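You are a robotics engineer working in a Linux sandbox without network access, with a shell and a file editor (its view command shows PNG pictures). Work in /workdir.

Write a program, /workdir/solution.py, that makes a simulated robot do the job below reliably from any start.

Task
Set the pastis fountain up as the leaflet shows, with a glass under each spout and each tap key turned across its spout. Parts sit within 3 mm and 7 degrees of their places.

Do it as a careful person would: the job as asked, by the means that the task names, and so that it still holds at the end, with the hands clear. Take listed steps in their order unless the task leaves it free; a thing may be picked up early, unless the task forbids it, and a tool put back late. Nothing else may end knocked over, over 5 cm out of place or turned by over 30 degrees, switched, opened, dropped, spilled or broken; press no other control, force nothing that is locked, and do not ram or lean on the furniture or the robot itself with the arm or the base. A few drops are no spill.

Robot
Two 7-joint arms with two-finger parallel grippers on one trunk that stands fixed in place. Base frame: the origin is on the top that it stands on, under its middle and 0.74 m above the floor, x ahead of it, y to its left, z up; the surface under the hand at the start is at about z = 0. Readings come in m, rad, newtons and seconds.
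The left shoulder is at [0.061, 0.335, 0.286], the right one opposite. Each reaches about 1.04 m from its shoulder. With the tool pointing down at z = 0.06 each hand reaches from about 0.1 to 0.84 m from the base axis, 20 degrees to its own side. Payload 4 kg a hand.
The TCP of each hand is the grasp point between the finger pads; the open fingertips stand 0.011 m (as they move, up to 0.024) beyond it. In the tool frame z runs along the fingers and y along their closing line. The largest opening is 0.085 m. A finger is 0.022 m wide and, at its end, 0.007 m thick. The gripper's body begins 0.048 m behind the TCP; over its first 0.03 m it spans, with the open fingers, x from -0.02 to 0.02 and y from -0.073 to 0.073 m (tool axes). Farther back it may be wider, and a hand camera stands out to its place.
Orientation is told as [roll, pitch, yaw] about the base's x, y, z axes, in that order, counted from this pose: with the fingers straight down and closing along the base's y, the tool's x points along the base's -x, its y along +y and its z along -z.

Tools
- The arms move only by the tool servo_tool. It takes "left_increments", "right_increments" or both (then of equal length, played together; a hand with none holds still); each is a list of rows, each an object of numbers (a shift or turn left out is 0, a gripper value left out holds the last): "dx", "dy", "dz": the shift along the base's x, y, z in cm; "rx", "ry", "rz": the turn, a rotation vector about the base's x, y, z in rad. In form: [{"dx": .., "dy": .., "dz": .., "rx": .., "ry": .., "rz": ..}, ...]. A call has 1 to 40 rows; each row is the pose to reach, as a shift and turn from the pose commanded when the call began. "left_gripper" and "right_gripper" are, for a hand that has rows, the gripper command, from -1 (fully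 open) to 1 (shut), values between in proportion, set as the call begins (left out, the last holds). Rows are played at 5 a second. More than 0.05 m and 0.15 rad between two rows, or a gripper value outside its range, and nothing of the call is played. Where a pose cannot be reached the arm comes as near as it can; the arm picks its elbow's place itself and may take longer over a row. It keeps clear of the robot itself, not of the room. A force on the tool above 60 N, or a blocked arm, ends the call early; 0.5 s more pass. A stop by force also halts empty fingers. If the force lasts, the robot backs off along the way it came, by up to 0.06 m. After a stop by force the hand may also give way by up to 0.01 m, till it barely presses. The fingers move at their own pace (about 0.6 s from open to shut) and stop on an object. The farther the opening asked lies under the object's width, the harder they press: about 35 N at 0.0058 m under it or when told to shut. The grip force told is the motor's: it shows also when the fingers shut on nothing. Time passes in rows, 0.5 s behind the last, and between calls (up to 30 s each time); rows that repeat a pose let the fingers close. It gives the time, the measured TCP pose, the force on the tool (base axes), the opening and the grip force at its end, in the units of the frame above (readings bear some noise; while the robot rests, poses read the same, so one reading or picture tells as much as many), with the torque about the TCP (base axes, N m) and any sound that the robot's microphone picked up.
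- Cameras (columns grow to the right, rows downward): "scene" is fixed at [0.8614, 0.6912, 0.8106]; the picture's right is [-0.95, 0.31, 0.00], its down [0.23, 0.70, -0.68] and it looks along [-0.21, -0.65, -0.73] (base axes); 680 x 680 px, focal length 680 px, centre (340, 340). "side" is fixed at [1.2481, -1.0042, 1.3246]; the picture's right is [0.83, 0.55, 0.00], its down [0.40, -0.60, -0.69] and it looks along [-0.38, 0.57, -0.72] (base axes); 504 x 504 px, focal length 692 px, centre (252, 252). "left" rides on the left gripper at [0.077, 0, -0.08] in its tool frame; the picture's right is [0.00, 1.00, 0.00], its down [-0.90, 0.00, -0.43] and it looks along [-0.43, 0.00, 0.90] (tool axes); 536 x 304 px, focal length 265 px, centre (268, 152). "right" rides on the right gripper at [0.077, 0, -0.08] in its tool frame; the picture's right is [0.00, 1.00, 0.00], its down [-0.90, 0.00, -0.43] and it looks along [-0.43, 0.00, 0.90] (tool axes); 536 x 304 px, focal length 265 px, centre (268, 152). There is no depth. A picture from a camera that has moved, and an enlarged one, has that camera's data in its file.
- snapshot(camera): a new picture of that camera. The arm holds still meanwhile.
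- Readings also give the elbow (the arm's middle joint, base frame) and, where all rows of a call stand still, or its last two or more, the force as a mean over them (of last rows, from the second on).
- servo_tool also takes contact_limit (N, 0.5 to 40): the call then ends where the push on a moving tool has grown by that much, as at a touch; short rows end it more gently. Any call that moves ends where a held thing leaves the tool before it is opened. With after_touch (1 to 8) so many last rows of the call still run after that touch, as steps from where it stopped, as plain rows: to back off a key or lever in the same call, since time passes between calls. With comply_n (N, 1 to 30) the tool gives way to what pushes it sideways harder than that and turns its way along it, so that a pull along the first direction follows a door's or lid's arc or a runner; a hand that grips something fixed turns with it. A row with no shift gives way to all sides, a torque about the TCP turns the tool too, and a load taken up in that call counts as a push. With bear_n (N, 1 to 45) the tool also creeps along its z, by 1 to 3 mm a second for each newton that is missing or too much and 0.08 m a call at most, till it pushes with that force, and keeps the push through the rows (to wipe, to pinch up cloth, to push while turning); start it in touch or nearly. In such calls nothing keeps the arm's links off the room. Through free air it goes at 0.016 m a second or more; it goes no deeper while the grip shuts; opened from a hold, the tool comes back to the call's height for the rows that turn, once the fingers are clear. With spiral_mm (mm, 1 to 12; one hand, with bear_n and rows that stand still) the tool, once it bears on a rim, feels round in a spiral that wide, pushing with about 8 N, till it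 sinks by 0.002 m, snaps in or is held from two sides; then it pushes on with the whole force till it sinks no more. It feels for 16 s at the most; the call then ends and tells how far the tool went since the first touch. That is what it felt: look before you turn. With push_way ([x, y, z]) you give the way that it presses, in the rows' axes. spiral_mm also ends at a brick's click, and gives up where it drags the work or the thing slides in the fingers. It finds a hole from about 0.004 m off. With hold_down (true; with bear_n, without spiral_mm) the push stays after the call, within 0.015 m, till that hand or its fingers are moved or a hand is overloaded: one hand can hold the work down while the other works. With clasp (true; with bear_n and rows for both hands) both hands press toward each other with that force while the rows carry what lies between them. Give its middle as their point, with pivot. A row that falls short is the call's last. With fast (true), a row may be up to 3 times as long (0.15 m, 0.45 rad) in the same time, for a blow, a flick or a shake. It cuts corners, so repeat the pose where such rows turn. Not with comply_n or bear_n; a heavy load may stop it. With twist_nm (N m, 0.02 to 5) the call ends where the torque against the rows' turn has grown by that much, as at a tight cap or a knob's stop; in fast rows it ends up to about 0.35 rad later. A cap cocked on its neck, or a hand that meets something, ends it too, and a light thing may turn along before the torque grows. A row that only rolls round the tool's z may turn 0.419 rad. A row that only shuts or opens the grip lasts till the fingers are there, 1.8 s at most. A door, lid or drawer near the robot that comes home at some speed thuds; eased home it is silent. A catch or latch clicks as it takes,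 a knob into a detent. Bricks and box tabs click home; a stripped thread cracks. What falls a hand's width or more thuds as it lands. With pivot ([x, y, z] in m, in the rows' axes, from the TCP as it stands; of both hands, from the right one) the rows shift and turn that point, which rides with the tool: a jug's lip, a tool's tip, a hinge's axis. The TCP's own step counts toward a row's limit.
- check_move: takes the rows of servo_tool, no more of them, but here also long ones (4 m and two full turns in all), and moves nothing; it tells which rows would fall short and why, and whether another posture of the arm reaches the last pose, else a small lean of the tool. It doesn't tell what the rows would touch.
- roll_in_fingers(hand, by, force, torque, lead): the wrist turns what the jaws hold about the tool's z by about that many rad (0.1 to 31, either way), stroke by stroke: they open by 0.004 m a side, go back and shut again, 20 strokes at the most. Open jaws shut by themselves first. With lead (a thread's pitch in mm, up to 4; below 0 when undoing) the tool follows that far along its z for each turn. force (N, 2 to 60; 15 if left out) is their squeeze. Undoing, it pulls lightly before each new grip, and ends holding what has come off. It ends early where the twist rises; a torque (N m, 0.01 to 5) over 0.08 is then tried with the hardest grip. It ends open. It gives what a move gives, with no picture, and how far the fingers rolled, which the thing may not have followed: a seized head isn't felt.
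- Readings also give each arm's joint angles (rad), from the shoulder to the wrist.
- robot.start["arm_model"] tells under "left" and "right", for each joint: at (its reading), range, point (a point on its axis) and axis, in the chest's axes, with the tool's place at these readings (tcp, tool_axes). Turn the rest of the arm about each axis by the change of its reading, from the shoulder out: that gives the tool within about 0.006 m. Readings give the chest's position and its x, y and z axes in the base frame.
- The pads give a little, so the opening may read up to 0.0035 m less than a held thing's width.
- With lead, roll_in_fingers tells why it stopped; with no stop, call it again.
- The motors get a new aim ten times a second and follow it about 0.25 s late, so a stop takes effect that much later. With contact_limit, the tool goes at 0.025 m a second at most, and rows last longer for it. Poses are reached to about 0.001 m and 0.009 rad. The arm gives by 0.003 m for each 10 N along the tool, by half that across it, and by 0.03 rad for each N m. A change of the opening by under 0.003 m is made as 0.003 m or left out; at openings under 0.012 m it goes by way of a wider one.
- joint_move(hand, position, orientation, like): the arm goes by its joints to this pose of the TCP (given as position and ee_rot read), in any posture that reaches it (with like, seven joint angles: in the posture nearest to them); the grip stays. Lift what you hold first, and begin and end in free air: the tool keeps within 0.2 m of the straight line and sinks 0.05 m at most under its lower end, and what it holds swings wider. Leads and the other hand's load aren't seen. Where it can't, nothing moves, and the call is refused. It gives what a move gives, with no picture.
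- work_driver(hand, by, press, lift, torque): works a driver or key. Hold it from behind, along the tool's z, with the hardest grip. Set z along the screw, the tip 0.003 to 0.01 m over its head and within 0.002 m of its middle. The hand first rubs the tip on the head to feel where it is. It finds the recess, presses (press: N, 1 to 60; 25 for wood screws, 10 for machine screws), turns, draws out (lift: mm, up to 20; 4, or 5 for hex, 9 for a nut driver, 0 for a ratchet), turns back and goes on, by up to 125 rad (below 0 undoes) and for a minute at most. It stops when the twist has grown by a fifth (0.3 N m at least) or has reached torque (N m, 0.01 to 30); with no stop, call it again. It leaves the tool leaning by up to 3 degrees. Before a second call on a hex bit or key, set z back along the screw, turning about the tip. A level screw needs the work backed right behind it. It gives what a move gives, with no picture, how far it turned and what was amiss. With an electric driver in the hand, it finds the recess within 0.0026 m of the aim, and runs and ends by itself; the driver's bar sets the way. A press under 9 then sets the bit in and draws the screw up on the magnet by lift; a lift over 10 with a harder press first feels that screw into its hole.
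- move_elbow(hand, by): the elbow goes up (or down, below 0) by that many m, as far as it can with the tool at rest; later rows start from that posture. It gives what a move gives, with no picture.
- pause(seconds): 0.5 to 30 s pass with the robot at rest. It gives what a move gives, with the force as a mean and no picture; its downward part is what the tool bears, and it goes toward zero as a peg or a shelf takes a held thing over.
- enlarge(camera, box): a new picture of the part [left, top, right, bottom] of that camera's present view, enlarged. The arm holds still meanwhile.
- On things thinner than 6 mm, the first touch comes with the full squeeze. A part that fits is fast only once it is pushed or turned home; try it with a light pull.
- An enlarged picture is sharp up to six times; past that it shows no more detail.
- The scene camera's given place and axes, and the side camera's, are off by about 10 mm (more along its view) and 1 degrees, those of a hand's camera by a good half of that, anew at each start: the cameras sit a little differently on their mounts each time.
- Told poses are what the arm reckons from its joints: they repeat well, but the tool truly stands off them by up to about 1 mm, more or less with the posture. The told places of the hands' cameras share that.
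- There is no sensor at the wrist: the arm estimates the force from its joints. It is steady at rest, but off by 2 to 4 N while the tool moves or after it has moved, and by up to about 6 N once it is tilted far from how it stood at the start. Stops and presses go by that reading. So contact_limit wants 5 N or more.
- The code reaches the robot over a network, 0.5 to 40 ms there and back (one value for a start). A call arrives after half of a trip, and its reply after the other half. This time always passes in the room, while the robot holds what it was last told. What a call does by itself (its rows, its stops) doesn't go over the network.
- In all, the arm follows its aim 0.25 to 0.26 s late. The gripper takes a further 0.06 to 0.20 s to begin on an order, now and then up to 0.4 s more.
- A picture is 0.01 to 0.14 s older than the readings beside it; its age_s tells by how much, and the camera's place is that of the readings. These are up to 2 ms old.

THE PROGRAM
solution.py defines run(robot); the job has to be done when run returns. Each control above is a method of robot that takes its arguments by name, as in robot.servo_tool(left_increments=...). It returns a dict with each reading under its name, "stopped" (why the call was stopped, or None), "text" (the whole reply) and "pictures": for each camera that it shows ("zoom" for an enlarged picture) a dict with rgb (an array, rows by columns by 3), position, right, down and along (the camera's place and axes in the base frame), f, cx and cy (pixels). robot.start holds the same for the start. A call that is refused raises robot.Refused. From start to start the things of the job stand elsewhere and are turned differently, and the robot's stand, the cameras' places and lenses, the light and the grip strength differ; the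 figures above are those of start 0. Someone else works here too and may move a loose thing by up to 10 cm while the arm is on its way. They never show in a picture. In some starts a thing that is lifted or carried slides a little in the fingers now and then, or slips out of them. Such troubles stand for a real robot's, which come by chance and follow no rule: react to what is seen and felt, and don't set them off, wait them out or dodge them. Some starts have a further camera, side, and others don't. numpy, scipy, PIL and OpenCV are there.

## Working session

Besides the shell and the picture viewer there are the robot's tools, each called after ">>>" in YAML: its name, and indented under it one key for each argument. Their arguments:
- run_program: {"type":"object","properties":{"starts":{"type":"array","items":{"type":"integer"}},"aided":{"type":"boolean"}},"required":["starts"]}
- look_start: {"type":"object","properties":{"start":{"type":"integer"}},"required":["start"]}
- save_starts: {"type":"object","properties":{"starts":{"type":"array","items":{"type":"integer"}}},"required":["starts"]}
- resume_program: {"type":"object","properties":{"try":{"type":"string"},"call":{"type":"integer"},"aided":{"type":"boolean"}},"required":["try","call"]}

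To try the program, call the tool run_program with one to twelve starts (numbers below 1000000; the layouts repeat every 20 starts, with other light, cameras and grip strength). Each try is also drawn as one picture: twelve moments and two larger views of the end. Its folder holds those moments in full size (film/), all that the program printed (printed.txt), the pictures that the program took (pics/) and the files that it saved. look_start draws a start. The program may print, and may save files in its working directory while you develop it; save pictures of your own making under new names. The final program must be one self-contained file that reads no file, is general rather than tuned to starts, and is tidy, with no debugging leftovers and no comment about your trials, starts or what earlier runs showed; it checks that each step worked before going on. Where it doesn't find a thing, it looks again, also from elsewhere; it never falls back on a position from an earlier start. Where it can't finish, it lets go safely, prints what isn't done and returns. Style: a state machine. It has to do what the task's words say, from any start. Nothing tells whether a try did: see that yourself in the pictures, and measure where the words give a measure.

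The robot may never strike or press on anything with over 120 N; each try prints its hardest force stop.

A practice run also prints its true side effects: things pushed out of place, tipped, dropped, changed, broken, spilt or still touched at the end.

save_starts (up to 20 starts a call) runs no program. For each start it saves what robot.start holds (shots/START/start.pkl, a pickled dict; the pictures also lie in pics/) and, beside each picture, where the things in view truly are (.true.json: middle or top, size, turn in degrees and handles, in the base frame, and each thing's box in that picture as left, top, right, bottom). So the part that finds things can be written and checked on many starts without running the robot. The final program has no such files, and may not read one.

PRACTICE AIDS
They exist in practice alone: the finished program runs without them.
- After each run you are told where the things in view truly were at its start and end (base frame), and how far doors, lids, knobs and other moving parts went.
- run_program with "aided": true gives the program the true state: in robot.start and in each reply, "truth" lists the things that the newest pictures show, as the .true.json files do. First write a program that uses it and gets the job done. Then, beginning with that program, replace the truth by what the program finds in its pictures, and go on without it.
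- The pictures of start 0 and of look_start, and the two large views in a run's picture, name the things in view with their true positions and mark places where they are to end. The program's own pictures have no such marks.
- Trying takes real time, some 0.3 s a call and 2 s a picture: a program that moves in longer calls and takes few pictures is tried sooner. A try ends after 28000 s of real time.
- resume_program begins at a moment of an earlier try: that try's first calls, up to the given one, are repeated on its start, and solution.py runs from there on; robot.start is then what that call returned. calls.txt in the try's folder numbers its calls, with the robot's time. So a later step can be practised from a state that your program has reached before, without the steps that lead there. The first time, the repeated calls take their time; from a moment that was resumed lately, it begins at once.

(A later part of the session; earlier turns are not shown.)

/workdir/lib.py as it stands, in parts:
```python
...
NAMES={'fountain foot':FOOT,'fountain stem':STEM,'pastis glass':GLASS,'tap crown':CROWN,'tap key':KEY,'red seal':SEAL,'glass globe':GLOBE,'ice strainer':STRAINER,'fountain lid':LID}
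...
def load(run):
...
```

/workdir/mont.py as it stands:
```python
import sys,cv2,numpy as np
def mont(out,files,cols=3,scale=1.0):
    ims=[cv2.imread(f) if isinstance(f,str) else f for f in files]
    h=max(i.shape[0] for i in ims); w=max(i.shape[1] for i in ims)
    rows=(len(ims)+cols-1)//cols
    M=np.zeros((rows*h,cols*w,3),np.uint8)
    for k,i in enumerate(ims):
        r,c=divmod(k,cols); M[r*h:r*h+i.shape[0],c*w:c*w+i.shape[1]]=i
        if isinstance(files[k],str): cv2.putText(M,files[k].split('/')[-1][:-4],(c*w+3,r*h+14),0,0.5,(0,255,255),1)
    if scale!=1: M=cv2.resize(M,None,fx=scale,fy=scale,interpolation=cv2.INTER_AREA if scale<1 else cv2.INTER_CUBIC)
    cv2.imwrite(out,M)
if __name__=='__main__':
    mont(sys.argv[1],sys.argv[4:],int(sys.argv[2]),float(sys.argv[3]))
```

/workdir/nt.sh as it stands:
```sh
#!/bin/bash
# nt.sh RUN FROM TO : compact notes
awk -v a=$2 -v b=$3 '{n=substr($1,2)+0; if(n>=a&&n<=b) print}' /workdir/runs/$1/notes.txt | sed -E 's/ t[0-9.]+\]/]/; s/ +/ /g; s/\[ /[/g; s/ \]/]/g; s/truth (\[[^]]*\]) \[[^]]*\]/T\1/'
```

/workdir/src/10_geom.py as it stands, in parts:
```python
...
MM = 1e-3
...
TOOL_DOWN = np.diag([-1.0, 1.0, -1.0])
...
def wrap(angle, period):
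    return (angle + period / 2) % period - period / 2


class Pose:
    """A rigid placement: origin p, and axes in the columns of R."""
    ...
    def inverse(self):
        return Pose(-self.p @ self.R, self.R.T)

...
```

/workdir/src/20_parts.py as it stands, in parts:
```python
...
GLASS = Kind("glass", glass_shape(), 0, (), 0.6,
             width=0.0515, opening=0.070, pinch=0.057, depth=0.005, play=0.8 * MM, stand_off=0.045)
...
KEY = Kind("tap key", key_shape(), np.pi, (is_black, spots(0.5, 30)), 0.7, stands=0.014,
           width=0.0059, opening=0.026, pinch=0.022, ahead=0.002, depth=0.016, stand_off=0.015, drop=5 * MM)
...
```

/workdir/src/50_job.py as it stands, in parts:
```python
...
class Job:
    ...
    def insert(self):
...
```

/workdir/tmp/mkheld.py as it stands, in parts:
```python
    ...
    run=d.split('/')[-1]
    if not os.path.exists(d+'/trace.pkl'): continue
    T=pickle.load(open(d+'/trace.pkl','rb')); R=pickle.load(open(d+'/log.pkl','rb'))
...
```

>>> run_program:
  starts: [21,24,25,26,27,29]
  aided: true

```text
start 21: the program ran to its end; ended at 543 s after 364 calls; force stops 0; side effects: none; picture: runs/012_start21/film.png
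truly, at the start (base frame, m): fountain foot middle [0.583, 0.038, 0.021], turned 92.0 degrees; fountain stem middle [0.697, -0.154, 0.063], turned 88.0 degrees; pastis glass middle [0.507, 0.422, 0.049], turned 84.0 degrees; pastis glass middle [0.691, -0.332, 0.049], turned 88.0 degrees; pastis glass middle [0.694, -0.242, 0.049], turned 88.0 degrees; pastis glass middle [0.597, 0.413, 0.049], turned 84.0 degrees; tap crown middle [0.553, -0.188, 0.035], turned 88.0 degrees; tap key middle [0.717, 0.405, 0.033], turned 84.0 degrees; tap key middle [0.608, -0.325, 0.033], turned 88.0 degrees; tap key middle [0.548, -0.322, 0.033], turned 88.0 degrees; tap key middle [0.681, 0.349, 0.033], turned 84.0 degrees; red seal middle [0.479, -0.31, 0.025], turned 88.0 degrees; glass globe middle [0.518, 0.285, 0.067], turned 84.0 degrees; ice strainer middle [0.626, 0.239, 0.033], turned 84.0 degrees; fountain lid middle [0.708, 0.274, 0.03], turned 84.0 degrees; pale fountain parts board middle [0.591, -0.239, 0.015], turned 88.0 degrees
truly, at the end (base frame, m): fountain foot middle [0.583, 0.038, 0.021], turned 92.0 degrees; fountain stem middle [0.583, 0.038, 0.071], turned 92.0 degrees; pastis glass middle [0.524, 0.092, 0.053], turned 84.0 degrees; pastis glass middle [0.528, -0.021, 0.053], turned 88.0 degrees; pastis glass middle [0.641, -0.016, 0.053], turned 87.0 degrees; pastis glass middle [0.637, 0.096, 0.053], turned 106.0 degrees; tap crown middle [0.583, 0.038, 0.131], turned 92.0 degrees; tap key middle [0.539, 0.079, 0.135], turned 47.0 degrees; tap key middle [0.627, -0.003, 0.135], turned 48.0 degrees; tap key middle [0.543, -0.006, 0.135], turned 138.0 degrees; tap key middle [0.624, 0.082, 0.135], turned 135.0 degrees; red seal middle [0.583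, 0.038, 0.136], turned 84.0 degrees; glass globe middle [0.583, 0.037, 0.193], turned 80.0 degrees; ice strainer middle [0.582, 0.036, 0.241], turned 84.0 degrees; fountain lid middle [0.582, 0.036, 0.271], turned 76.0 degrees; dark fountain parts board middle [0.602, 0.322, 0.015], turned 84.0 degrees
   |321| heard: thud
   |321| stopped in row 10 (left hand): the held thing left the tool; the commanded pose is now the measured one
carry: the lid has left the fingers
   at call 321
The fountain is set up.

start 24: the program ran to its end; ended at 541 s after 350 calls; force stops 0; side effects: none; picture: runs/012_start24/film.png
truly, at the start (base frame, m): fountain foot middle [0.609, 0.053, 0.021], turned 92.0 degrees; fountain stem middle [0.687, -0.153, 0.063], turned 93.0 degrees; pastis glass middle [0.449, 0.414, 0.049], turned 96.0 degrees; pastis glass middle [0.696, -0.331, 0.049], turned 93.0 degrees; pastis glass middle [0.692, -0.241, 0.049], turned 93.0 degrees; pastis glass middle [0.539, 0.424, 0.049], turned 96.0 degrees; tap crown middle [0.546, -0.198, 0.035], turned 93.0 degrees; tap key middle [0.658, 0.441, 0.033], turned 96.0 degrees; tap key middle [0.613, -0.33, 0.033], turned 93.0 degrees; tap key middle [0.553, -0.333, 0.033], turned 93.0 degrees; tap key middle [0.634, 0.379, 0.033], turned 96.0 degrees; red seal middle [0.483, -0.327, 0.025], turned 93.0 degrees; glass globe middle [0.489, 0.283, 0.067], turned 96.0 degrees; ice strainer middle [0.604, 0.26, 0.033], turned 96.0 degrees; fountain lid middle [0.677, 0.312, 0.03], turned 96.0 degrees; fountain leaflet middle [0.299, -0.123, 0.133], turned 94.0 degrees
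truly, at the end (base frame, m): fountain foot middle [0.609, 0.053, 0.021], turned 92.0 degrees; fountain stem middle [0.609, 0.053, 0.071], turned 92.0 degrees; pastis glass middle [0.663, 0.11, 0.053], turned 96.0 degrees; pastis glass middle [0.554, -0.006, 0.053], turned 93.0 degrees; pastis glass middle [0.667, -0.002, 0.053], turned 94.0 degrees; pastis glass middle [0.551, 0.107, 0.053], turned 119.0 degrees; tap crown middle [0.609, 0.053, 0.131], turned 92.0 degrees; tap key middle [0.565, 0.094, 0.135], turned 46.0 degrees; tap key middle [0.568, 0.008, 0.135], turned 137.0 degrees; tap key middle [0.653, 0.011, 0.135], turned 47.0 degrees; tap key middle [0.65, 0.096, 0.135], turned 139.0 degrees; red seal middle [0.609, 0.053, 0.136], turned 93.0 degrees; glass globe middle [0.609, 0.052, 0.193], turned 96.0 degrees; ice strainer middle [0.608, 0.051, 0.241], turned 97.0 degrees; fountain lid middle [0.608, 0.05, 0.271], turned 96.0 degrees; dark fountain parts board middle [0.563, 0.336, 0.015], turned 96.0 degrees
The fountain is set up.

start 25: the program ran to its end; ended at 554 s after 378 calls; force stops 0; side effects: none; picture: runs/012_start25/film.png
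truly, at the start (base frame, m): fountain foot middle [0.572, 0.052, 0.021], turned 97.0 degrees; fountain stem middle [0.69, -0.145, 0.063], turned 89.0 degrees; pastis glass middle [0.479, 0.442, 0.049], turned 91.0 degrees; pastis glass middle [0.687, -0.323, 0.049], turned 89.0 degrees; pastis glass middle [0.689, -0.233, 0.049], turned 89.0 degrees; pastis glass middle [0.569, 0.442, 0.049], turned 91.0 degrees; tap crown middle [0.547, -0.181, 0.035], turned 89.0 degrees; tap key middle [0.689, 0.449, 0.033], turned 91.0 degrees; tap key middle [0.604, -0.317, 0.033], turned 89.0 degrees; tap key middle [0.544, -0.316, 0.033], turned 89.0 degrees; tap key middle [0.659, 0.388, 0.033], turned 91.0 degrees; red seal middle [0.475, -0.305, 0.025], turned 89.0 degrees; glass globe middle [0.505, 0.307, 0.067], turned 91.0 degrees; ice strainer middle [0.618, 0.273, 0.033], turned 91.0 degrees; fountain lid middle [0.695, 0.318, 0.03], turned 91.0 degrees; fountain leaflet middle [0.31, -0.11, 0.133], turned 94.0 degrees
truly, at the end (base frame, m): fountain foot middle [0.572, 0.052, 0.021], turned 97.0 degrees; fountain stem middle [0.572, 0.053, 0.071], turned 97.0 degrees; pastis glass middle [0.509, 0.103, 0.053], turned 90.0 degrees; pastis glass middle [0.523, -0.011, 0.053], turned 89.0 degrees; pastis glass middle [0.635, 0.004, 0.053], turned 90.0 degrees; pastis glass middle [0.62, 0.117, 0.053], turned 113.0 degrees; tap crown middle [0.571, 0.053, 0.131], turned 96.0 degrees; tap key middle [0.524, 0.091, 0.135], turned 52.0 degrees; tap key middle [0.618, 0.016, 0.135], turned 50.0 degrees; tap key middle [0.533, 0.006, 0.135], turned 140.0 degrees; tap key middle [0.608, 0.1, 0.135], turned 140.0 degrees; red seal middle [0.571, 0.053, 0.136], turned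 89.0 degrees; glass globe middle [0.571, 0.054, 0.193], turned 91.0 degrees; ice strainer middle [0.571, 0.055, 0.241], turned 91.0 degrees; fountain lid middle [0.572, 0.056, 0.271], turned 91.0 degrees; dark fountain parts board middle [0.584, 0.353, 0.015], turned 91.0 degrees
verify: the tap key is not on its seat
   at call 249
The fountain is set up.

start 26: the program ran to its end; ended at 522 s after 347 calls; force stops 0; side effects: none; picture: runs/012_start26/film.png
truly, at the start (base frame, m): fountain foot middle [0.554, 0.041, 0.021], turned 91.0 degrees; fountain stem middle [0.691, -0.137, 0.063], turned 91.0 degrees; pastis glass middle [0.472, 0.424, 0.049], turned 86.0 degrees; pastis glass middle [0.694, -0.315, 0.049], turned 91.0 degrees; pastis glass middle [0.692, -0.225, 0.049], turned 91.0 degrees; pastis glass middle [0.562, 0.418, 0.049], turned 86.0 degrees; tap crown middle [0.549, -0.177, 0.035], turned 91.0 degrees; tap key middle [0.682, 0.415, 0.033], turned 86.0 degrees; tap key middle [0.611, -0.311, 0.033], turned 91.0 degrees; tap key middle [0.551, -0.312, 0.033], turned 91.0 degrees; tap key middle [0.648, 0.357, 0.033], turned 86.0 degrees; red seal middle [0.48, -0.303, 0.025], turned 91.0 degrees; glass globe middle [0.488, 0.287, 0.067], turned 86.0 degrees; ice strainer middle [0.598, 0.245, 0.033], turned 86.0 degrees; fountain lid middle [0.678, 0.284, 0.03], turned 86.0 degrees; fountain leaflet middle [0.303, -0.16, 0.133], turned 92.0 degrees
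truly, at the end (base frame, m): fountain foot middle [0.554, 0.041, 0.021], turned 91.0 degrees; fountain stem middle [0.554, 0.041, 0.071], turned 91.0 degrees; pastis glass middle [0.498, 0.098, 0.053], turned 86.0 degrees; pastis glass middle [0.498, -0.017, 0.053], turned 91.0 degrees; pastis glass middle [0.611, -0.015, 0.053], turned 91.0 degrees; pastis glass middle [0.611, 0.098, 0.053], turned 91.0 degrees; tap crown middle [0.554, 0.041, 0.131], turned 91.0 degrees; tap key middle [0.512, 0.083, 0.135], turned 46.0 degrees; tap key middle [0.597, -0.001, 0.135], turned 45.0 degrees; tap key middle [0.513, -0.002, 0.135], turned 137.0 degrees; tap key middle [0.596, 0.084, 0.135], turned 132.0 degrees; red seal middle [0.553, 0.041, 0.136], turned 91.0 degrees; glass globe middle [0.555, 0.041, 0.193], turned 86.0 degrees; ice strainer middle [0.556, 0.042, 0.241], turned 86.0 degrees; fountain lid middle [0.556, 0.043, 0.271], turned 86.0 degrees; dark fountain parts board middle [0.571, 0.327, 0.015], turned 86.0 degrees
approach: the glass is not where it was
   at call 87
The fountain is set up.

start 27: the program ran to its end; ended at 329 s after 119 calls; force stops 0; side effects: none; picture: runs/012_start27/film.png
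truly, at the start (base frame, m): fountain foot middle [0.566, 0.044, 0.021], turned 84.0 degrees; fountain stem middle [0.689, -0.162, 0.063], turned 91.0 degrees; pastis glass middle [0.445, 0.433, 0.049], turned 84.0 degrees; pastis glass middle [0.691, -0.34, 0.049], turned 91.0 degrees; pastis glass middle [0.69, -0.25, 0.049], turned 91.0 degrees; pastis glass middle [0.534, 0.423, 0.049], turned 84.0 degrees; tap crown middle [0.546, -0.201, 0.035], turned 91.0 degrees; tap key middle [0.654, 0.415, 0.033], turned 84.0 degrees; tap key middle [0.608, -0.336, 0.033], turned 91.0 degrees; tap key middle [0.548, -0.336, 0.033], turned 91.0 degrees; tap key middle [0.618, 0.358, 0.033], turned 84.0 degrees; red seal middle [0.478, -0.327, 0.025], turned 91.0 degrees; glass globe middle [0.455, 0.296, 0.067], turned 84.0 degrees; ice strainer middle [0.562, 0.249, 0.033], turned 84.0 degrees; fountain lid middle [0.645, 0.284, 0.03], turned 84.0 degrees; fountain leaflet middle [0.278, -0.144, 0.133], turned 97.0 degrees
truly, at the end (base frame, m): fountain foot middle [0.566, 0.044, 0.021], turned 84.0 degrees; fountain stem middle [0.56, 0.004, 0.07], turned 84.0 degrees; pastis glass middle [0.445, 0.433, 0.049], turned 84.0 degrees; pastis glass middle [0.691, -0.34, 0.049], turned 91.0 degrees; pastis glass middle [0.69, -0.25, 0.049], turned 91.0 degrees; pastis glass middle [0.534, 0.423, 0.049], turned 84.0 degrees; tap crown middle [0.546, -0.201, 0.035], turned 91.0 degrees; tap key middle [0.654, 0.415, 0.033], turned 84.0 degrees; tap key middle [0.608, -0.336, 0.033], turned 91.0 degrees; tap key middle [0.548, -0.336, 0.033], turned 91.0 degrees; tap key middle [0.618, 0.358, 0.033], turned 84.0 degrees; red seal middle [0.478, -0.327, 0.025], turned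 91.0 degrees; glass globe middle [0.455, 0.296, 0.067], turned 84.0 degrees; ice strainer middle [0.562, 0.249, 0.033], turned 84.0 degrees; fountain lid middle [0.645, 0.284, 0.03], turned 84.0 degrees; dark fountain parts board middle [0.539, 0.332, 0.015], turned 84.0 degrees
   |54| stopped in row 15 (right hand): the held thing left the tool; the commanded pose is now the measured one
carry: the stem has left the fingers
   at call 54
hunt: the stem is not found
   at call 75
hunt: the stem is not found
   at call 96
hunt: the stem is not found
   at call 117
Not done: stem, glass, glass, glass, glass, crown, tap key, tap key, tap key, tap key, seal, globe, strainer, lid

start 29: the program ran to its end; ended at 533 s after 354 calls; force stops 0; side effects: none; picture: runs/012_start29/film.png
truly, at the start (base frame, m): fountain foot middle [0.568, 0.049, 0.021], turned 87.0 degrees; fountain stem middle [0.687, -0.133, 0.063], turned 95.0 degrees; pastis glass middle [0.502, 0.431, 0.049], turned 87.0 degrees; pastis glass middle [0.702, -0.311, 0.049], turned 95.0 degrees; pastis glass middle [0.695, -0.221, 0.049], turned 95.0 degrees; pastis glass middle [0.592, 0.427, 0.049], turned 87.0 degrees; tap crown middle [0.548, -0.183, 0.035], turned 95.0 degrees; tap key middle [0.712, 0.426, 0.033], turned 87.0 degrees; tap key middle [0.619, -0.312, 0.033], turned 95.0 degrees; tap key middle [0.559, -0.317, 0.033], turned 95.0 degrees; tap key middle [0.679, 0.367, 0.033], turned 87.0 degrees; red seal middle [0.488, -0.313, 0.025], turned 95.0 degrees; glass globe middle [0.52, 0.295, 0.067], turned 87.0 degrees; ice strainer middle [0.63, 0.255, 0.033], turned 87.0 degrees; fountain lid middle [0.71, 0.295, 0.03], turned 87.0 degrees;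 fountain leaflet middle [0.295, -0.163, 0.133], turned 96.0 degrees
truly, at the end (base frame, m): fountain foot middle [0.568, 0.049, 0.021], turned 87.0 degrees; fountain stem middle [0.568, 0.048, 0.071], turned 87.0 degrees; pastis glass middle [0.516, 0.106, 0.053], turned 111.0 degrees; pastis glass middle [0.509, -0.006, 0.053], turned 97.0 degrees; pastis glass middle [0.623, -0.012, 0.053], turned 96.0 degrees; pastis glass middle [0.628, 0.101, 0.053], turned 87.0 degrees; tap crown middle [0.569, 0.048, 0.131], turned 86.0 degrees; tap key middle [0.529, 0.094, 0.135], turned 44.0 degrees; tap key middle [0.608, 0.003, 0.135], turned 41.0 degrees; tap key middle [0.523, 0.009, 0.135], turned 130.0 degrees; tap key middle [0.614, 0.087, 0.135], turned 136.0 degrees; red seal middle [0.569, 0.048, 0.136], turned 95.0 degrees; glass globe middle [0.57, 0.048, 0.193], turned 87.0 degrees; ice strainer middle [0.57, 0.047, 0.241], turned 86.0 degrees; fountain lid middle [0.57, 0.046, 0.271], turned 87.0 degrees; dark fountain parts board middle [0.602, 0.336, 0.015], turned 87.0 degrees
approach: the glass is not where it was
   at call 129
The fountain is set up.
```

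```bash
cd /workdir; cat > fin.py <<'EOF'
import sys
from lib import *
for d in sorted(sum((glob.glob('runs/'+a) for a in sys.argv[1:]),[])):
    if not os.path.exists(d+'/trace.pkl'): continue
    T=pickle.load(open(d+'/trace.pkl','rb')); tr=[r['truth'] for _,_,r in T if r.get('truth')]
    if not tr: continue
    last={}
    for t in tr[-14:]:
        for o in t:
            if o['name'] in NAMES:
                last[(o['name'],) if NAMES[o['name']] not in (GLASS,KEY) else (o['name'],)+tuple(np.sign(np.array(o['centre'][:2])-F['centre'][:2])) if 'F' in globals() else None]=o
                if o['name']=='fountain foot': F=o
    last.pop(None,None)
    f=last.get(('fountain foot',)); s=d[5:]
    if not f: continue
    for n in ('fountain stem','tap crown','red seal','glass globe','ice strainer','fountain lid'):
        o=last.get((n,))
        if o: s+=f" {n.split()[-1][:3]} {np.round((np.array(o['centre'][:2])-f['centre'][:2])*1000).astype(int)} t{o.get('tilt',0)}".replace('[ ','[').replace('  ',' ')
    c=last.get(('tap crown',))
    if c: s+=f" | cy {wrap(c['yaw']-f['yaw'],90):.0f} keys "+str([int(wrap(o['yaw']-c['yaw']-45,90)) for k,o in last.items() if k[0]=='tap key'])
    print(s)
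EOF
python3 fin.py '010*' '011*' '012*'
```

```text
010_start10 ste [-1 0] t0 cro [-1 0] t0 sea [0 0] t0 glo [-1 0] t0 str [0 0] t0 lid [0 1] t0 | cy 2 keys [0, 1, 11, 22]
010_start17 ste [0 1] t0 cro [0 1] t0 sea [0 1] t0 glo [0 1] t0 str [-1 0] t0 lid [0 0] t0 | cy 1 keys [-1, 0, -1, 0]
010_start18 ste [0 0] t0 cro [1 0] t0 sea [0 0] t0 glo [1 -1] t0 str [1 0] t0 lid [0 0] t0 | cy 0 keys [0, -1, -6]
010_start19 ste [0 -1] t0 cro [0 0] t0 sea [1 0] t0 glo [0 -1] t0 str [0 -2] t0 lid [0 -2] t0 | cy 1 keys [0, 0, 0, -1]
010_start28 ste [-1 0] t0 cro [0 0] t0 sea [0 1] t0 glo [0 0] t0 str [0 -1] t0 lid [0 0] t0 | cy 0 keys [1, 1, 0, 0]
010_start5 ste [0 1] t0 cro [0 0] t0 sea [0 1] t0 glo [0 1] t0 str [0 0] t0 lid [0 0] t0 | cy 0 keys [1, 0, 0, 1]
010_start7 ste [0 0] t0 cro [0 -1] t0 sea [-88 -371] t0 glo [-111 252] t0 str [-4 205] t0 lid [79 240] t0 | cy -2 keys [-43, -36, -36]
010_start8 ste [0 -1] t0 cro [-1 0] t0 sea [-125 -358] t0 glo [-92 256] t0 str [21 223] t0 lid [98 269] t0 | cy 1 keys [22, -37, -37]
011_start10 ste [0 0] t0 cro [0 0] t0 sea [0 1] t0 glo [0 0] t0 str [-1 -1] t0 lid [-1 0] t0 | cy 0 keys [0, 1, 1, 2]
011_start18 ste [0 1] t0 cro [0 0] t0 sea [1 0] t0 glo [0 0] t0 str [0 0] t0 lid [0 0] t0 | cy -1 keys [0, 0, 1, 1]
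011_start20 ste [0 0] t0 cro [0 0] t0 sea [-1 0] t0 glo [0 0] t0 str [0 0] t0 lid [0 -1] t0 | cy 0 keys [0, 1, -1, 1]
011_start21 ste [0 1] t0 cro [1 0] t0 sea [-104 -348] t0 glo [-65 247] t0 str [43 201] t0 lid [125 236] t0 | cy 0 keys [0, 41, 33]
011_start22 ste [0 0] t0 cro [0 0] t0 sea [0 1] t0 glo [1 0] t0 str [0 -1] t0 lid [0 -1] t0 | cy -2 keys [1, 0, 0, 0]
011_start23 ste [0 0] t0 cro [0 0] t0 sea [0 -1] t0 glo [0 0] t0 str [0 0] t0 lid [-1 0] t0 | cy 1 keys [1, 1, 2, -2]
011_start7 ste [0 0] t0 cro [0 0] t0 sea [0 0] t0 glo [-1 0] t0 str [-1 0] t0 lid [0 0] t0 | cy -1 keys [0, 1, -1, -1]
011_start8 ste [-1 0] t0 cro [-1 1] t0 sea [-125 -357] t0 glo [-92 257] t0 str [21 224] t0 lid [98 270] t0 | cy 0 keys [16, -36, -36]
012_start21 ste [0 0] t0 cro [0 0] t0 sea [0 0] t0 glo [0 -1] t0 str [-1 -2] t0 lid [-1 -2] t0 | cy 0 keys [0, 1, 1, -2]
012_start24 ste [0 0] t0 cro [0 0] t0 sea [0 0] t0 glo [0 -1] t0 str [-1 -2] t0 lid [-1 -3] t0 | cy 0 keys [-1, 0, 0, 2]
012_start25 ste [0 1] t0 cro [-1 1] t0 sea [-1 1] t0 glo [-1 2] t0 str [-1 3] t0 lid [0 4] t0 | cy -1 keys [1, -1, -1, -1]
012_start26 ste [0 0] t0 cro [0 0] t0 sea [-1 0] t0 glo [1 0] t0 str [2 1] t0 lid [2 2] t0 | cy 0 keys [0, -1, 1, -4]
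012_start27 ste [-6 -40] t8 cro [-20 -245] t0 sea [-88 -371] t0 glo [-111 252] t0 str [-4 205] t0 lid [79 240] t0 | cy 7 keys [38, -45, -45]
012_start29 ste [0 -1] t0 cro [1 -1] t0 sea [1 -1] t0 glo [2 -1] t0 str [2 -2] t0 lid [2 -3] t0 | cy -1 keys [3, 0, -1, 5]
```

```bash
cd /workdir; ./nt.sh 012_start25 150 400 | grep -v examine | cut -c1-210
```

```text
[150] check glass 1.18 [0.5231 -0.0102 0.0159] 7.3 moved [-0.01 -0.08 -0.1] [-0.3 -0.1 -0.] T[0.523, -0.011, 0.053] 89.0 0 err [0.1 0.8 -0.1]
[158] load crown 1.09 [0.5475 -0.18 0.0117] -91.0 moved [0.25 -0.57 -0.17] [0. -0.1 -0.1] T[0.547, -0.181, 0.035] 89.0 0 err [0.5 1. -0.3]
[161] sight stem 1.14 [0.5719 0.0538 0.0197] 6.9 moved [0.27 -0.15 -0.] [0. -0. -0.] T[0.572, 0.053, 0.071] 97.0 0 err [-0.1 0.8 -0.3]
[163] load crown 1.04 [0.5715 0.0543 0.1363] -82.9 moved [-0.02 -0.02 -0.1] [0.1 0. -0.] T[0.572, 0.053, 0.16] 97.0 0 err [-0.5 1.3 -0.7]
[165] load crown 1.05 [0.5712 0.0538 0.1233] -82.9 moved [-0.01 0.01 -0.] [0. -0. -0.] T[0.571, 0.053, 0.147] 97.0 0 err [0.2 0.8 0.3]
[166] insert False [0.0887 0.0717 0.5672]
[169] check crown 1.1 [0.572 0.054 0.1075] 7.1 moved [0.19 0.27 -0.47] [-0. -0. -0.1] T[0.572, 0.053, 0.131] 97.0 0 err [0. 1. -0.5]
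[178] load tap key 0.53 [0.6573 0.3891 0.0145] 90.6 moved [-1.07 -2.45 -0.03] [0.2 0.3 0.1] T[0.659, 0.388, 0.033] 91.0 0 err [-1.7 1.1 0.5]
[181] sight crown 1.24 [0.5707 0.054 0.108] 7.1 moved [-1.31 -0.21 0.] [0. 0. -0.] T[0.572, 0.053, 0.131] 97.0 0 err [-1.3 1. -0.]
[183] load tap key 1.09 [0.6059 0.103 0.1472] 142.2 moved [0.02 0.2 -0.02] [0.4 0.1 0.1] T[0.607, 0.102, 0.166] 142.0 1 err [-1.1 1. 0.2]
[185] load tap key 0.61 [0.6063 0.1035 0.1346] 142.2 moved [-0.19 0.13 -0.01] [0.5 0.5 -0.] T[0.607, 0.103, 0.153] 142.0 1 err [-0.7 0.5 0.6]
[186] insert False [0.5458 -0.0491 4.8677]
[189] check tap key 1.18 [0.606 0.1029 0.116] 142.0 moved [-1.58 1.54 0.03] [-0.2 0.1 -0.1] T[0.607, 0.102, 0.135] 142.0 0 err [-1. 0.9 -0.]
[198] load tap key 0.53 [0.5455 -0.3152 0.0141] -90.8 moved [0.85 -0.24 -0.01] [-0.1 -0. 0.1] T[0.545, -0.316, 0.033] 89.0 0 err [0.5 0.8 0.1]
[201] sight crown 1.11 [0.5718 0.0536 0.1079] 8.8 moved [1.11 -0.35 -0.02] [-0. 0. 1.7] T[0.572, 0.053, 0.131] 99.0 0 err [-0.2 0.6 -0.1]
[203] load tap key 0.95 [0.5353 0.0054 0.1471] -36.2 moved [-0.23 -0.45 -0.01] [-0.1 -0.1 0.] T[0.536, 0.004, 0.166] 144.0 0 err [-0.7 1.4 0.1]
[205] load tap key 0.84 [0.5357 0.0052 0.1339] -36.1 moved [0.11 0.02 -0.02] [-0.1 -0.1 0.] T[0.536, 0.004, 0.153] 144.0 1 err [-0.3 1.2 -0.1]
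[206] insert False [-0.3359 -0.0084 5.1759]
[209] check tap key 1.21 [0.5358 0.0047 0.1159] -36.6 moved [-0.61 -0.56 0.01] [-0.7 -0.1 -0.4] T[0.536, 0.004, 0.135] 143.0 0 err [-0.2 0.7 -0.1]
[217] load tap key 0.4 [0.6053 -0.3162 0.014] -90.8 moved [0.65 -0.63 -0.01] [-0.1 -0.1 0.] T[0.605, -0.317, 0.033] 89.0 0 err [0.3 0.8 -0.]
[220] sight crown 1.26 [0.572 0.0537 0.1079] 8.6 moved [0.15 0.05 0.01] [-0. 0. -0.2] T[0.572, 0.053, 0.131] 99.0 0 err [-0. 0.7 -0.1]
[222] load tap key 0.96 [0.6198 0.0183 0.1467] -126.4 moved [-0.27 0.11 -0.01] [-0.2 0.2 0.] T[0.619, 0.018, 0.165] 54.0 0 err [0.8 0.3 -0.3]
[224] load tap key 0.93 [0.6199 0.0179 0.1339] -126.3 moved [-0.16 -0.17 -0.01] [-0.4 0.4 0.] T[0.62, 0.017, 0.152] 54.0 0 err [-0.1 0.9 -0.1]
[225] insert False [0.2096 -0.4305 5.142]
[228] check tap key 1.24 [0.6205 0.0175 0.116] 53.6 moved [0.18 -0.6 0.02] [-0.5 0.4 0.] T[0.62, 0.017, 0.135] 54.0 0 err [0.5 0.5 -0.]
[237] load tap key 0.51 [0.6866 0.4496 0.0142] 90.6 moved [-1.02 -1.96 -0.01] [0.1 0.5 0.2] T[0.688, 0.449, 0.033] 90.0 0 err [-1.4 0.6 0.2]
[241] sight crown 1.2 [0.5707 0.0541 0.108] 8.5 moved [-1.32 0.42 0.01] [0. 0. -0.1] T[0.572, 0.053, 0.131] 99.0 0 err [-1.3 1.1 -0.]
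[243] load tap key 0.91 [0.5224 0.0911 0.1469] 53.5 moved [0.11 -0.06 -0.01] [-0.1 -0.3 0.] T[0.524, 0.091, 0.165] 53.0 0 err [-1.6 0.1 -0.1]
[245] load tap key 0.68 [0.5229 0.0911 0.1338] 53.6 moved [0.09 0.03 -0.01] [-0. -0.2 0.1] T[0.524, 0.09, 0.152] 53.0 0 err [-1.1 1.1 -0.2]
[246] insert False [0.193 -0.6092 5.271]
[249] check tap key 1.19 [0.5235 0.0914 0.116] -119.8 moved [1.09 1.57 0.02] [0.6 0.2 6.8] T[0.525, 0.09, 0.135] 60.0 0 err [-1.5 1.4 -0.]
[249] recover at [0.5255 0.0938 0.2072] 0.0259 0.0
[252] check glass 1.15 [0.619 0.1181 0.0156] 7.2 moved [-1.99 1.72 -0.41] [-0.1 -0.1 -0.1] T[0.62, 0.117, 0.053] 113.0 0 err [-1. 1.1 -0.4]
[253] check glass 1.17 [0.5076 0.1041 0.0159] 7.1 moved [-1.14 1.98 -0.07] [-0.2 -0. -0.1] T[0.509, 0.103, 0.053] 90.0 0 err [-1.4 1.1 -0.1]
[254] check crown 1.05 [0.5702 0.0542 0.1074] 6.9 moved [-1.63 0.46 -0.57] [0.1 0.1 -0.3] T[0.572, 0.053, 0.131] 97.0 0 err [-1.8 1.2 -0.6]
[255] check tap key 1.13 [0.6071 0.1017 0.1159] 140.4 moved [0.01 -0.02 0.] [-0.1 -0.5 -1.5] T[0.608, 0.101, 0.135] 140.0 0 err [-0.9 0.7 -0.1]
[258] check glass 1.15 [0.5237 -0.008 0.0147] 7.3 moved [0.63 2.19 -1.3] [1. -0.5 -0.] T[0.523, -0.011, 0.053] 89.0 0 err [0.7 3. -1.3]
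[259] check glass 1.19 [0.6356 0.0045 0.017] 7.3 moved [0.3 0.4 0.98] [0.2 -0.2 0.] T[0.635, 0.004, 0.053] 90.0 0 err [0.6 0.5 1.]
[260] check crown 1.02 [0.5718 0.054 0.108] 7.0 moved [-0.06 0.19 0.02] [0.1 -0.1 -0.2] T[0.572, 0.053, 0.131] 97.0 0 err [-0.2 1. 0.]
[261] check tap key 1.22 [0.5347 0.0078 0.1159] -39.1 moved [-0.14 1.17 -0.] [1.2 -0.7 -1.1] T[0.534, 0.006, 0.135] 141.0 0 err [0.7 1.8 -0.1]
[262] check tap key 1.18 [0.6195 0.0175 0.1159] 51.5 moved [0.4 0.49 0.] [0.6 -0.1 -0.5] T[0.619, 0.016, 0.135] 51.0 0 err [0.5 1.5 -0.1]
[271] load tap key 0.41 [0.5215 0.0913 0.1164] 60.8 moved [-1.76 -1.01 -0.01] [0.1 0. 0.1] T[0.523, 0.091, 0.135] 61.0 1 err [-1.5 0.3 0.4]
[274] sight crown 1.17 [0.5698 0.054 0.1079] 6.7 moved [-2.01 0.01 -0.02] [0. 0. -0.3] T[0.571, 0.053, 0.131] 97.0 0 err [-1.2 1. -0.1]
[276] load tap key 0.86 [0.5231 0.0917 0.1468] 51.8 moved [0.18 -0.09 0.01] [-0.1 -0.3 0.] T[0.524, 0.091, 0.165] 52.0 1 err [-0.9 0.7 -0.2]
[278] load tap key 0.62 [0.523 0.0917 0.1337] 51.9 moved [0.08 -0. 0.01] [-0. -0.2 0.1] T[0.524, 0.091, 0.152] 52.0 1 err [-1. 0.7 0.7]
[279] insert False [-0.2299 -0.2908 4.8683]
[282] check tap key 1.18 [0.5234 0.0921 0.1159] -128.6 moved [0.72 0.93 0.01] [0.4 -0.4 -0.3] T[0.524, 0.091, 0.135] 52.0 0 err [-0.6 1.1 -0.1]
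[291] load seal 0.85 [0.4759 -0.3043 0.0219] -67.6 moved [0.8 -1.16 0.01] [0.2 -0.9 0.] T[0.476, -0.305, 0.025] 89.0 4 err [-0.1 0.7 0.9]
[295] sight crown 1.19 [0.5711 0.0539 0.1079] 6.4 moved [1.3 -0.06 -0.01] [0. 0. -0.3] T[0.571, 0.053, 0.131] 96.0 0 err [0.1 0.9 -0.1]
[297] load seal 0.93 [0.5717 0.0546 0.1694] -67.2 moved [0.05 0.33 0.46] [0.7 -1.3 -0.] T[0.572, 0.054, 0.172] 89.0 3 err [-0.3 0.6 0.4]
[299] load seal 0.93 [0.5716 0.0536 0.1551] -67.5 moved [0.11 -0.15 -0.27] [0.3 -0.9 0.] T[0.571, 0.053, 0.158] 89.0 1 err [0.6 0.6 0.1]
[300] insert False [0.2352 -0.3523 0.7058]
[303] check seal 0.94 [0.5713 0.0541 0.1324] 6.4 moved [0.2 0.16 -0.54] [0.1 -0. -0.] T[0.571, 0.053, 0.136] 89.0 0 err [0.3 1.1 -0.6]
[312] load globe 0.89 [0.503 0.3082 0.0122] 67.3 moved [-0.46 -1.58 -0.13] [-0.1 -0.5 -0.] T[0.504, 0.307, 0.067] 91.0 1 err [-1. 1.2 0.2]
[315] sight crown 1.24 [0.5694 0.054 0.1079] 6.4 moved [-1.66 0.14 0.] [0. 0. -0.] T[0.571, 0.053, 0.131] 96.0 0 err [-1.6 1. -0.1]
[317] load globe 0.83 [0.57 0.0557 0.1691] 67.5 moved [0.1 -0.08 -0.15] [-0.1 -0. 0.] T[0.571, 0.055, 0.224] 91.0 0 err [-1. 0.7 0.1]
[319] load globe 0.86 [0.5701 0.056 0.1558] 67.5 moved [-0.06 -0.07 0.01] [-0. 0. 0.] T[0.571, 0.055, 0.211] 91.0 0 err [-0.9 1. -0.2]
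[320] insert False [0.2728 -0.1756 -0.1937]
[323] check globe 0.97 [0.5699 0.0547 0.1378] 6.4 moved [0.41 0.68 -0.08] [0.1 0. 0.] T[0.571, 0.054, 0.193] 91.0 0 err [-1.1 0.7 -0.2]
[331] load strainer 1.11 [0.6146 0.2745 0.0121] 67.5 moved [-1.58 -1.21 -0.26] [-0.2 0.1 -0.] T[0.616, 0.274, 0.033] 91.0 0 err [-1.4 0.5 0.1]
[334] sight globe 1.06 [0.5698 0.0547 0.1379] 6.4 moved [-0.08 0.09 -0.] [0. 0. 0.] T[0.571, 0.054, 0.193] 91.0 0 err [-1.2 0.7 -0.1]
[336] load strainer 1.06 [0.5701 0.0558 0.2625] 67.5 moved [0.09 0.29 -0.3] [0.2 -0. 0.] T[0.571, 0.055, 0.283] 91.0 0 err [-0.9 0.8 -0.5]
[338] load strainer 1.04 [0.5704 0.0557 0.25] 67.5 moved [0.01 -0.02 0.] [-0. 0. -0.] T[0.571, 0.055, 0.271] 91.0 0 err [-0.6 0.7 0.]
[339] insert False [0.1143 0.4621 -0.2186]
[342] check strainer 0.85 [0.5697 0.0546 0.2188] 6.4 moved [-0.14 -0.08 -1.09] [-1.8 0.9 0.] T[0.571, 0.055, 0.241] 91.0 0 err [-1.3 -0.4 -1.2]
[350] load lid 1.05 [0.6926 0.3196 0.0124] 67.5 moved [-1.56 -1.36 0.06] [-0.4 0.2 0.] T[0.694, 0.318, 0.03] 91.0 0 err [-1.4 1.6 0.4]
[354] sight strainer 1.02 [0.5701 0.0557 0.2199] 6.4 moved [-0.14 -0.23 -0.01] [-0. 0. 0.] T[0.571, 0.055, 0.241] 91.0 0 err [-0.9 0.7 -0.1]
[356] load lid 1.02 [0.57 0.056 0.2767] 67.6 moved [-0.22 -0.54 0.2] [0.6 -0.3 0.] T[0.571, 0.055, 0.293] 91.0 0 err [-1. 1. 0.7]
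[358] load lid 1.04 [0.5702 0.0572 0.2621] 67.6 moved [0.26 0.33 -0.46] [0.4 0.2 -0.] T[0.571, 0.056, 0.279] 91.0 0 err [-0.8 1.2 0.1]
[359] insert False [0.3946 -0.1083 0.7158]
[362] check lid 1.03 [0.5706 0.0565 0.2537] 6.4 moved [0.51 0.87 0.85] [0.6 -0.1 -0.] T[0.572, 0.056, 0.271] 91.0 0 err [-1.4 0.5 0.7]
[364] check glass 1.16 [0.6191 0.118 0.0157] 7.2 moved [-1.87 1.62 -0.27] [-0.1 0. -0.1] T[0.62, 0.117, 0.053] 113.0 0 err [-0.9 1. -0.3]
[365] check glass 1.14 [0.5077 0.104 0.016] 7.1 moved [-1.07 1.9 0.02] [-0.2 -0. -0.1] T[0.509, 0.103, 0.053] 90.0 0 err [-1.3 1. -0.]
[366] check crown 0.81 [0.5695 0.0542 0.1077] 6.3 moved [-2.39 0.41 -0.3] [0. 0.1 -0.9] T[0.571, 0.053, 0.131] 96.0 0 err [-1.5 1.2 -0.3]
[367] check tap key 1.12 [0.6071 0.101 0.1159] 139.8 moved [0.23 -0.14 0.01] [-0.1 -0.2 -1.5] T[0.608, 0.1, 0.135] 140.0 0 err [-0.9 1. -0.1]
[368] check tap key 1.24 [0.5229 0.0909 0.1159] -128.4 moved [0.37 -0.87 -0.] [-1. -0.3 0.2] T[0.524, 0.091, 0.135] 52.0 0 err [-1.1 -0.1 -0.1]
[369] check lid 1.16 [0.5708 0.0559 0.2533] 6.4 moved [0.66 0.2 0.42] [0.7 0.5 -0.] T[0.572, 0.056, 0.271] 91.0 0 err [-1.2 -0.1 0.3]
[372] check glass 1.15 [0.5235 -0.0076 0.0148] 7.3 moved [0.48 2.5 -1.15] [1.2 -0.5 -0.] T[0.523, -0.011, 0.053] 89.0 0 err [0.5 3.4 -1.2]
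[373] check glass 1.21 [0.6353 0.0048 0.0167] 7.3 moved [0.01 0.67 0.71] [0.2 -0.2 0.] T[0.635, 0.004, 0.053] 90.0 0 err [0.3 0.8 0.7]
[374] check crown 0.91 [0.5708 0.0539 0.1082] 6.4 moved [-1.02 0.14 0.24] [0.2 -0.1 -0.8] T[0.571, 0.053, 0.131] 96.0 0 err [-0.2 0.9 0.2]
[375] check tap key 1.22 [0.5341 0.0075 0.1159] -39.7 moved [0.61 0.4 -0.] [0.8 -1.3 -1.1] T[0.533, 0.006, 0.135] 140.0 0 err [1.1 1.5 -0.1]
[376] check tap key 1.1 [0.6185 0.0169 0.1159] 50.8 moved [0.72 0.34 0.] [0.6 -0.1 -0.6] T[0.618, 0.016, 0.135] 50.0 0 err [0.5 0.9 -0.1]
[377] check lid 1.2 [0.5715 0.0565 0.2542] 6.4 moved [1.34 0.89 1.33] [-0.7 0.4 0.] T[0.572, 0.056, 0.271] 91.0 0 err [-0.5 0.5 1.2]
```

```bash
cd /workdir; cat > tmp/l1.py <<'EOF'
import sys; sys.path.insert(0,'/workdir')
from lib import *
def told(p): return Pose(p['position'],Rotation.from_matrix(np.c_[p['right'],p['down'],p['along']]).as_matrix())
def P(r,s): return Pose(r[s+'_position'],Rotation.from_euler('xyz',r[s+'_ee_rot']).as_matrix()@TOOL_DOWN)
for st in range(6):
    f=glob.glob(f'shots/{st}/start.pkl')
    if f:
        S=pickle.load(open(f[0],'rb'))
        print(st,*[((P(S,s).inverse()@told(S['pictures'][s])).p/MM).round(2) for s in ('left','right')],*[(Rotation.from_matrix((P(S,s).inverse()@told(S['pictures'][s])).R).as_rotvec()*1000).round(1) for s in ('left','right')])
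d='runs/012_start25'
T=pickle.load(open(d+'/trace.pkl','rb')); R=pickle.load(open(d+'/log.pkl','rb'))
for l in R[:75]:
    if l['tag']=='survey': continue
    c=told(l['views'][0]['picture']); rs=[r for n,_,r in T if n<l['call'] and 'left_position' in r]; r=rs[-1]
    side=min(('left','right'),key=lambda s:np.linalg.norm(np.array(r[s+'_position'])-c.p))
    if side!='left': continue
    t=P(r,side); rel=t.inverse()@c
    print(l['call'],l['tag'][:5],l['kind'][:5],(rel.p/MM).round(1),(Rotation.from_matrix(rel.R).as_rotvec()*1000).round(0),'at',t.p.round(3),round(np.degrees(t.yaw)),r['left_ee_rot'][:2],r['left_width'])
EOF
python3 tmp/l1.py | head -70
```

```text
0 [ 76.1   -1.05 -79.2 ] [ 77.14   0.16 -79.75] [-349.5 -349.  1541.3] [-348.8 -349.5 1542.2]
1 [ 76.7    0.99 -79.5 ] [ 76.7   0.1 -79.6] [-349.  -348.8 1543.6] [-347.7 -349.2 1543. ]
2 [ 76.4   -0.75 -77.4 ] [ 77.2   0.5 -79.8] [-349.6 -349.5 1542. ] [-349.6 -349.8 1542.3]
3 [ 77.4   1.1 -79.5] [ 76.74  -0.4  -79.65] [-348.2 -350.6 1542.8] [-348.5 -348.7 1541.8]
4 [ 77.7  -0.4 -79.5] [ 76.9   -0.01 -79.8 ] [-348.  -346.4 1543.6] [-348.8 -345.8 1542.9]
5 [ 75.8   0.6 -79.2] [ 76.74  -0.25 -79.85] [-350.8 -350.  1541.8] [-350.  -348.5 1541.7]
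3 calib foot [ 77.6   0.8 -79.5] [-349. -347. 1544.] at [0.548 0.171 0.2  ] 0 [0.0, 0.0] 0.0851
5 calib foot [ 78.1   0.5 -79.3] [-350. -346. 1543.] at [0.549 0.031 0.2  ] 0 [0.0, 0.0] 0.0851
7 calib foot [ 76.6   1.  -79.3] [-351. -351. 1543.] at [0.57  0.027 0.2  ] 86 [0.002, 0.002] 0.0851
9 calib foot [ 76.2  -0.4 -79.3] [-348. -352. 1542.] at [0.596 0.048 0.201] 172 [0.0, 0.0] 0.0851
26 exami strai [ 76.3   1.1 -79.4] [-352. -350. 1544.] at [0.57  0.304 0.3  ] 86 [0.0, 0.002] 0.0851
27 exami globe [ 76.3   1.1 -79.4] [-352. -350. 1544.] at [0.57  0.304 0.3  ] 86 [0.0, 0.002] 0.0851
28 exami glass [ 76.3   1.1 -79.4] [-352. -350. 1544.] at [0.57  0.304 0.3  ] 86 [0.0, 0.002] 0.0851
29 exami lid [ 76.3   1.1 -79.4] [-352. -350. 1544.] at [0.57  0.304 0.3  ] 86 [0.0, 0.002] 0.0851
30 exami glass [ 76.3   1.1 -79.4] [-352. -350. 1544.] at [0.57  0.304 0.3  ] 86 [0.0, 0.002] 0.0851
31 exami tap k [ 76.3   1.1 -79.4] [-352. -350. 1544.] at [0.57  0.304 0.3  ] 86 [0.0, 0.002] 0.0851
32 exami tap k [ 76.3   1.1 -79.4] [-352. -350. 1544.] at [0.57  0.304 0.3  ] 86 [0.0, 0.002] 0.0851
33 exami tap k [ 76.3   1.1 -79.4] [-352. -350. 1544.] at [0.57  0.304 0.3  ] 86 [0.0, 0.002] 0.0851
94 exami glass [ 76.9   1.  -79.2] [-351. -349. 1544.] at [0.568 0.444 0.142] 45 [0.002, 0.0] 0.0703
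96 exami glass [ 76.9   1.1 -79.4] [-351. -348. 1543.] at [0.568 0.444 0.118] 45 [0.002, 0.0] 0.0703
100 load glass [ 77.2   1.  -79.3] [-351. -348. 1543.] at [0.568 0.444 0.089] 45 [0.002, 0.0] 0.05
103 sight foot [ 76.9   0.9 -79.4] [-352. -348. 1543.] at [0.638 0.158 0.206] 68 [0.001, -0.004] 0.05
105 load glass [ 76.9   1.2 -79.2] [-351. -348. 1544.] at [0.621 0.117 0.114] 68 [0.019, 0.003] 0.05
107 load glass [ 77.    1.  -79.3] [-353. -349. 1543.] at [0.62  0.118 0.1  ] 68 [0.019, 0.004] 0.05
111 check glass [ 77.1   1.  -79.1] [-352. -350. 1543.] at [0.62  0.118 0.135] 68 [0.016, 0.004] 0.07
113 exami glass [ 76.8   1.4 -79.4] [-352. -349. 1543.] at [0.477 0.444 0.142] 67 [-0.002, -0.003] 0.07
115 exami glass [ 76.9   0.9 -79.1] [-352. -347. 1544.] at [0.478 0.443 0.119] 67 [-0.004, -0.005] 0.07
119 load glass [ 76.8   1.  -79.2] [-352. -350. 1543.] at [0.478 0.442 0.089] 67 [-0.002, -0.003] 0.0511
122 sight foot [ 76.6   1.  -79.5] [-352. -348. 1543.] at [0.525 0.144 0.206] 67 [-0.002, 0.003] 0.0511
124 load glass [ 76.6   1.  -79.2] [-352. -348. 1543.] at [0.508 0.103 0.113] 68 [0.005, -0.005] 0.0511
126 load glass [ 76.7   1.1 -79.2] [-351. -348. 1543.] at [0.509 0.103 0.1  ] 68 [0.014, -0.007] 0.0511
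130 check glass [ 76.5   1.2 -79.6] [-351. -350. 1543.] at [0.509 0.103 0.135] 68 [0.014, -0.005] 0.07
172 exami tap k [ 76.6   0.7 -79.3] [-352. -350. 1544.] at [0.659 0.392 0.11 ] 90 [0.002, 0.004] 0.0259
174 exami tap k [ 76.3   1.1 -79.3] [-352. -350. 1544.] at [0.658 0.392 0.087] 91 [0.002, 0.003] 0.0259
178 load tap k [ 76.1   0.6 -79.6] [-352. -349. 1543.] at [0.658 0.391 0.06 ] 90 [-0.002, -0.005] 0.0059
181 sight crown [ 75.7   0.  -79.5] [-350. -351. 1542.] at [0.597 0.11  0.199] 142 [0.002, 0.0] 0.0059
183 load tap k [ 75.8  -0.  -79.3] [-350. -351. 1543.] at [0.604 0.104 0.193] 142 [-0.007, -0.002] 0.0059
185 load tap k [ 76.1  -0.2 -79.1] [-351. -351. 1542.] at [0.604 0.104 0.181] 142 [-0.009, 0.007] 0.0059
189 check tap k [ 76.1   0.1 -79.7] [-351. -350. 1542.] at [0.604 0.105 0.206] 142 [-0.009, 0.007] 0.0259
```

```bash
cd /workdir; ls runs/012_start27/pics | head -80 | tail -32 | tr '\n' ' '; python3 mont.py tmp/a.png 2 1.0 $(ls runs/012_start27/pics/*zoom.png | tail -22 | head -4); ./nt.sh 012_start27 50 120 | cut -c1-200 | head -20
```

```text
049_zoom.json 049_zoom.png 050_zoom.json 050_zoom.png 051_zoom.json 051_zoom.png 052_zoom.json 052_zoom.png 053_zoom.json 053_zoom.png 054_zoom.json 054_zoom.png 056_zoom.json 056_zoom.png 058_zoom.json 058_zoom.png 063_zoom.json 063_zoom.png 070_zoom.json 070_zoom.png 073_zoom.json 073_zoom.png 077_zoom.json 077_zoom.png 079_zoom.json 079_zoom.png 083_zoom.json 083_zoom.png 085_zoom.json 085_zoom.png 089_zoom.json 089_zoom.png [52] load stem 1.06 [0.689 -0.1618 0.0121] -88.9 moved [0.11 0.25 -0.05] [-0.3 -0. -0.] T[0.689, -0.162, 0.063] 91.0 0 err [-0. 0.2 0.1]
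[54] recover at [0.5619 0.0089 0.1776] 0.0067 0.5
[75] recover at [0.5835 0.0042 0.3001] 0.0853 0.0
[96] recover at [0.5998 0.018 0.2998] 0.0853 0.3
[117] recover at [0.5628 0.0013 0.2998] 0.0853 0.0
```

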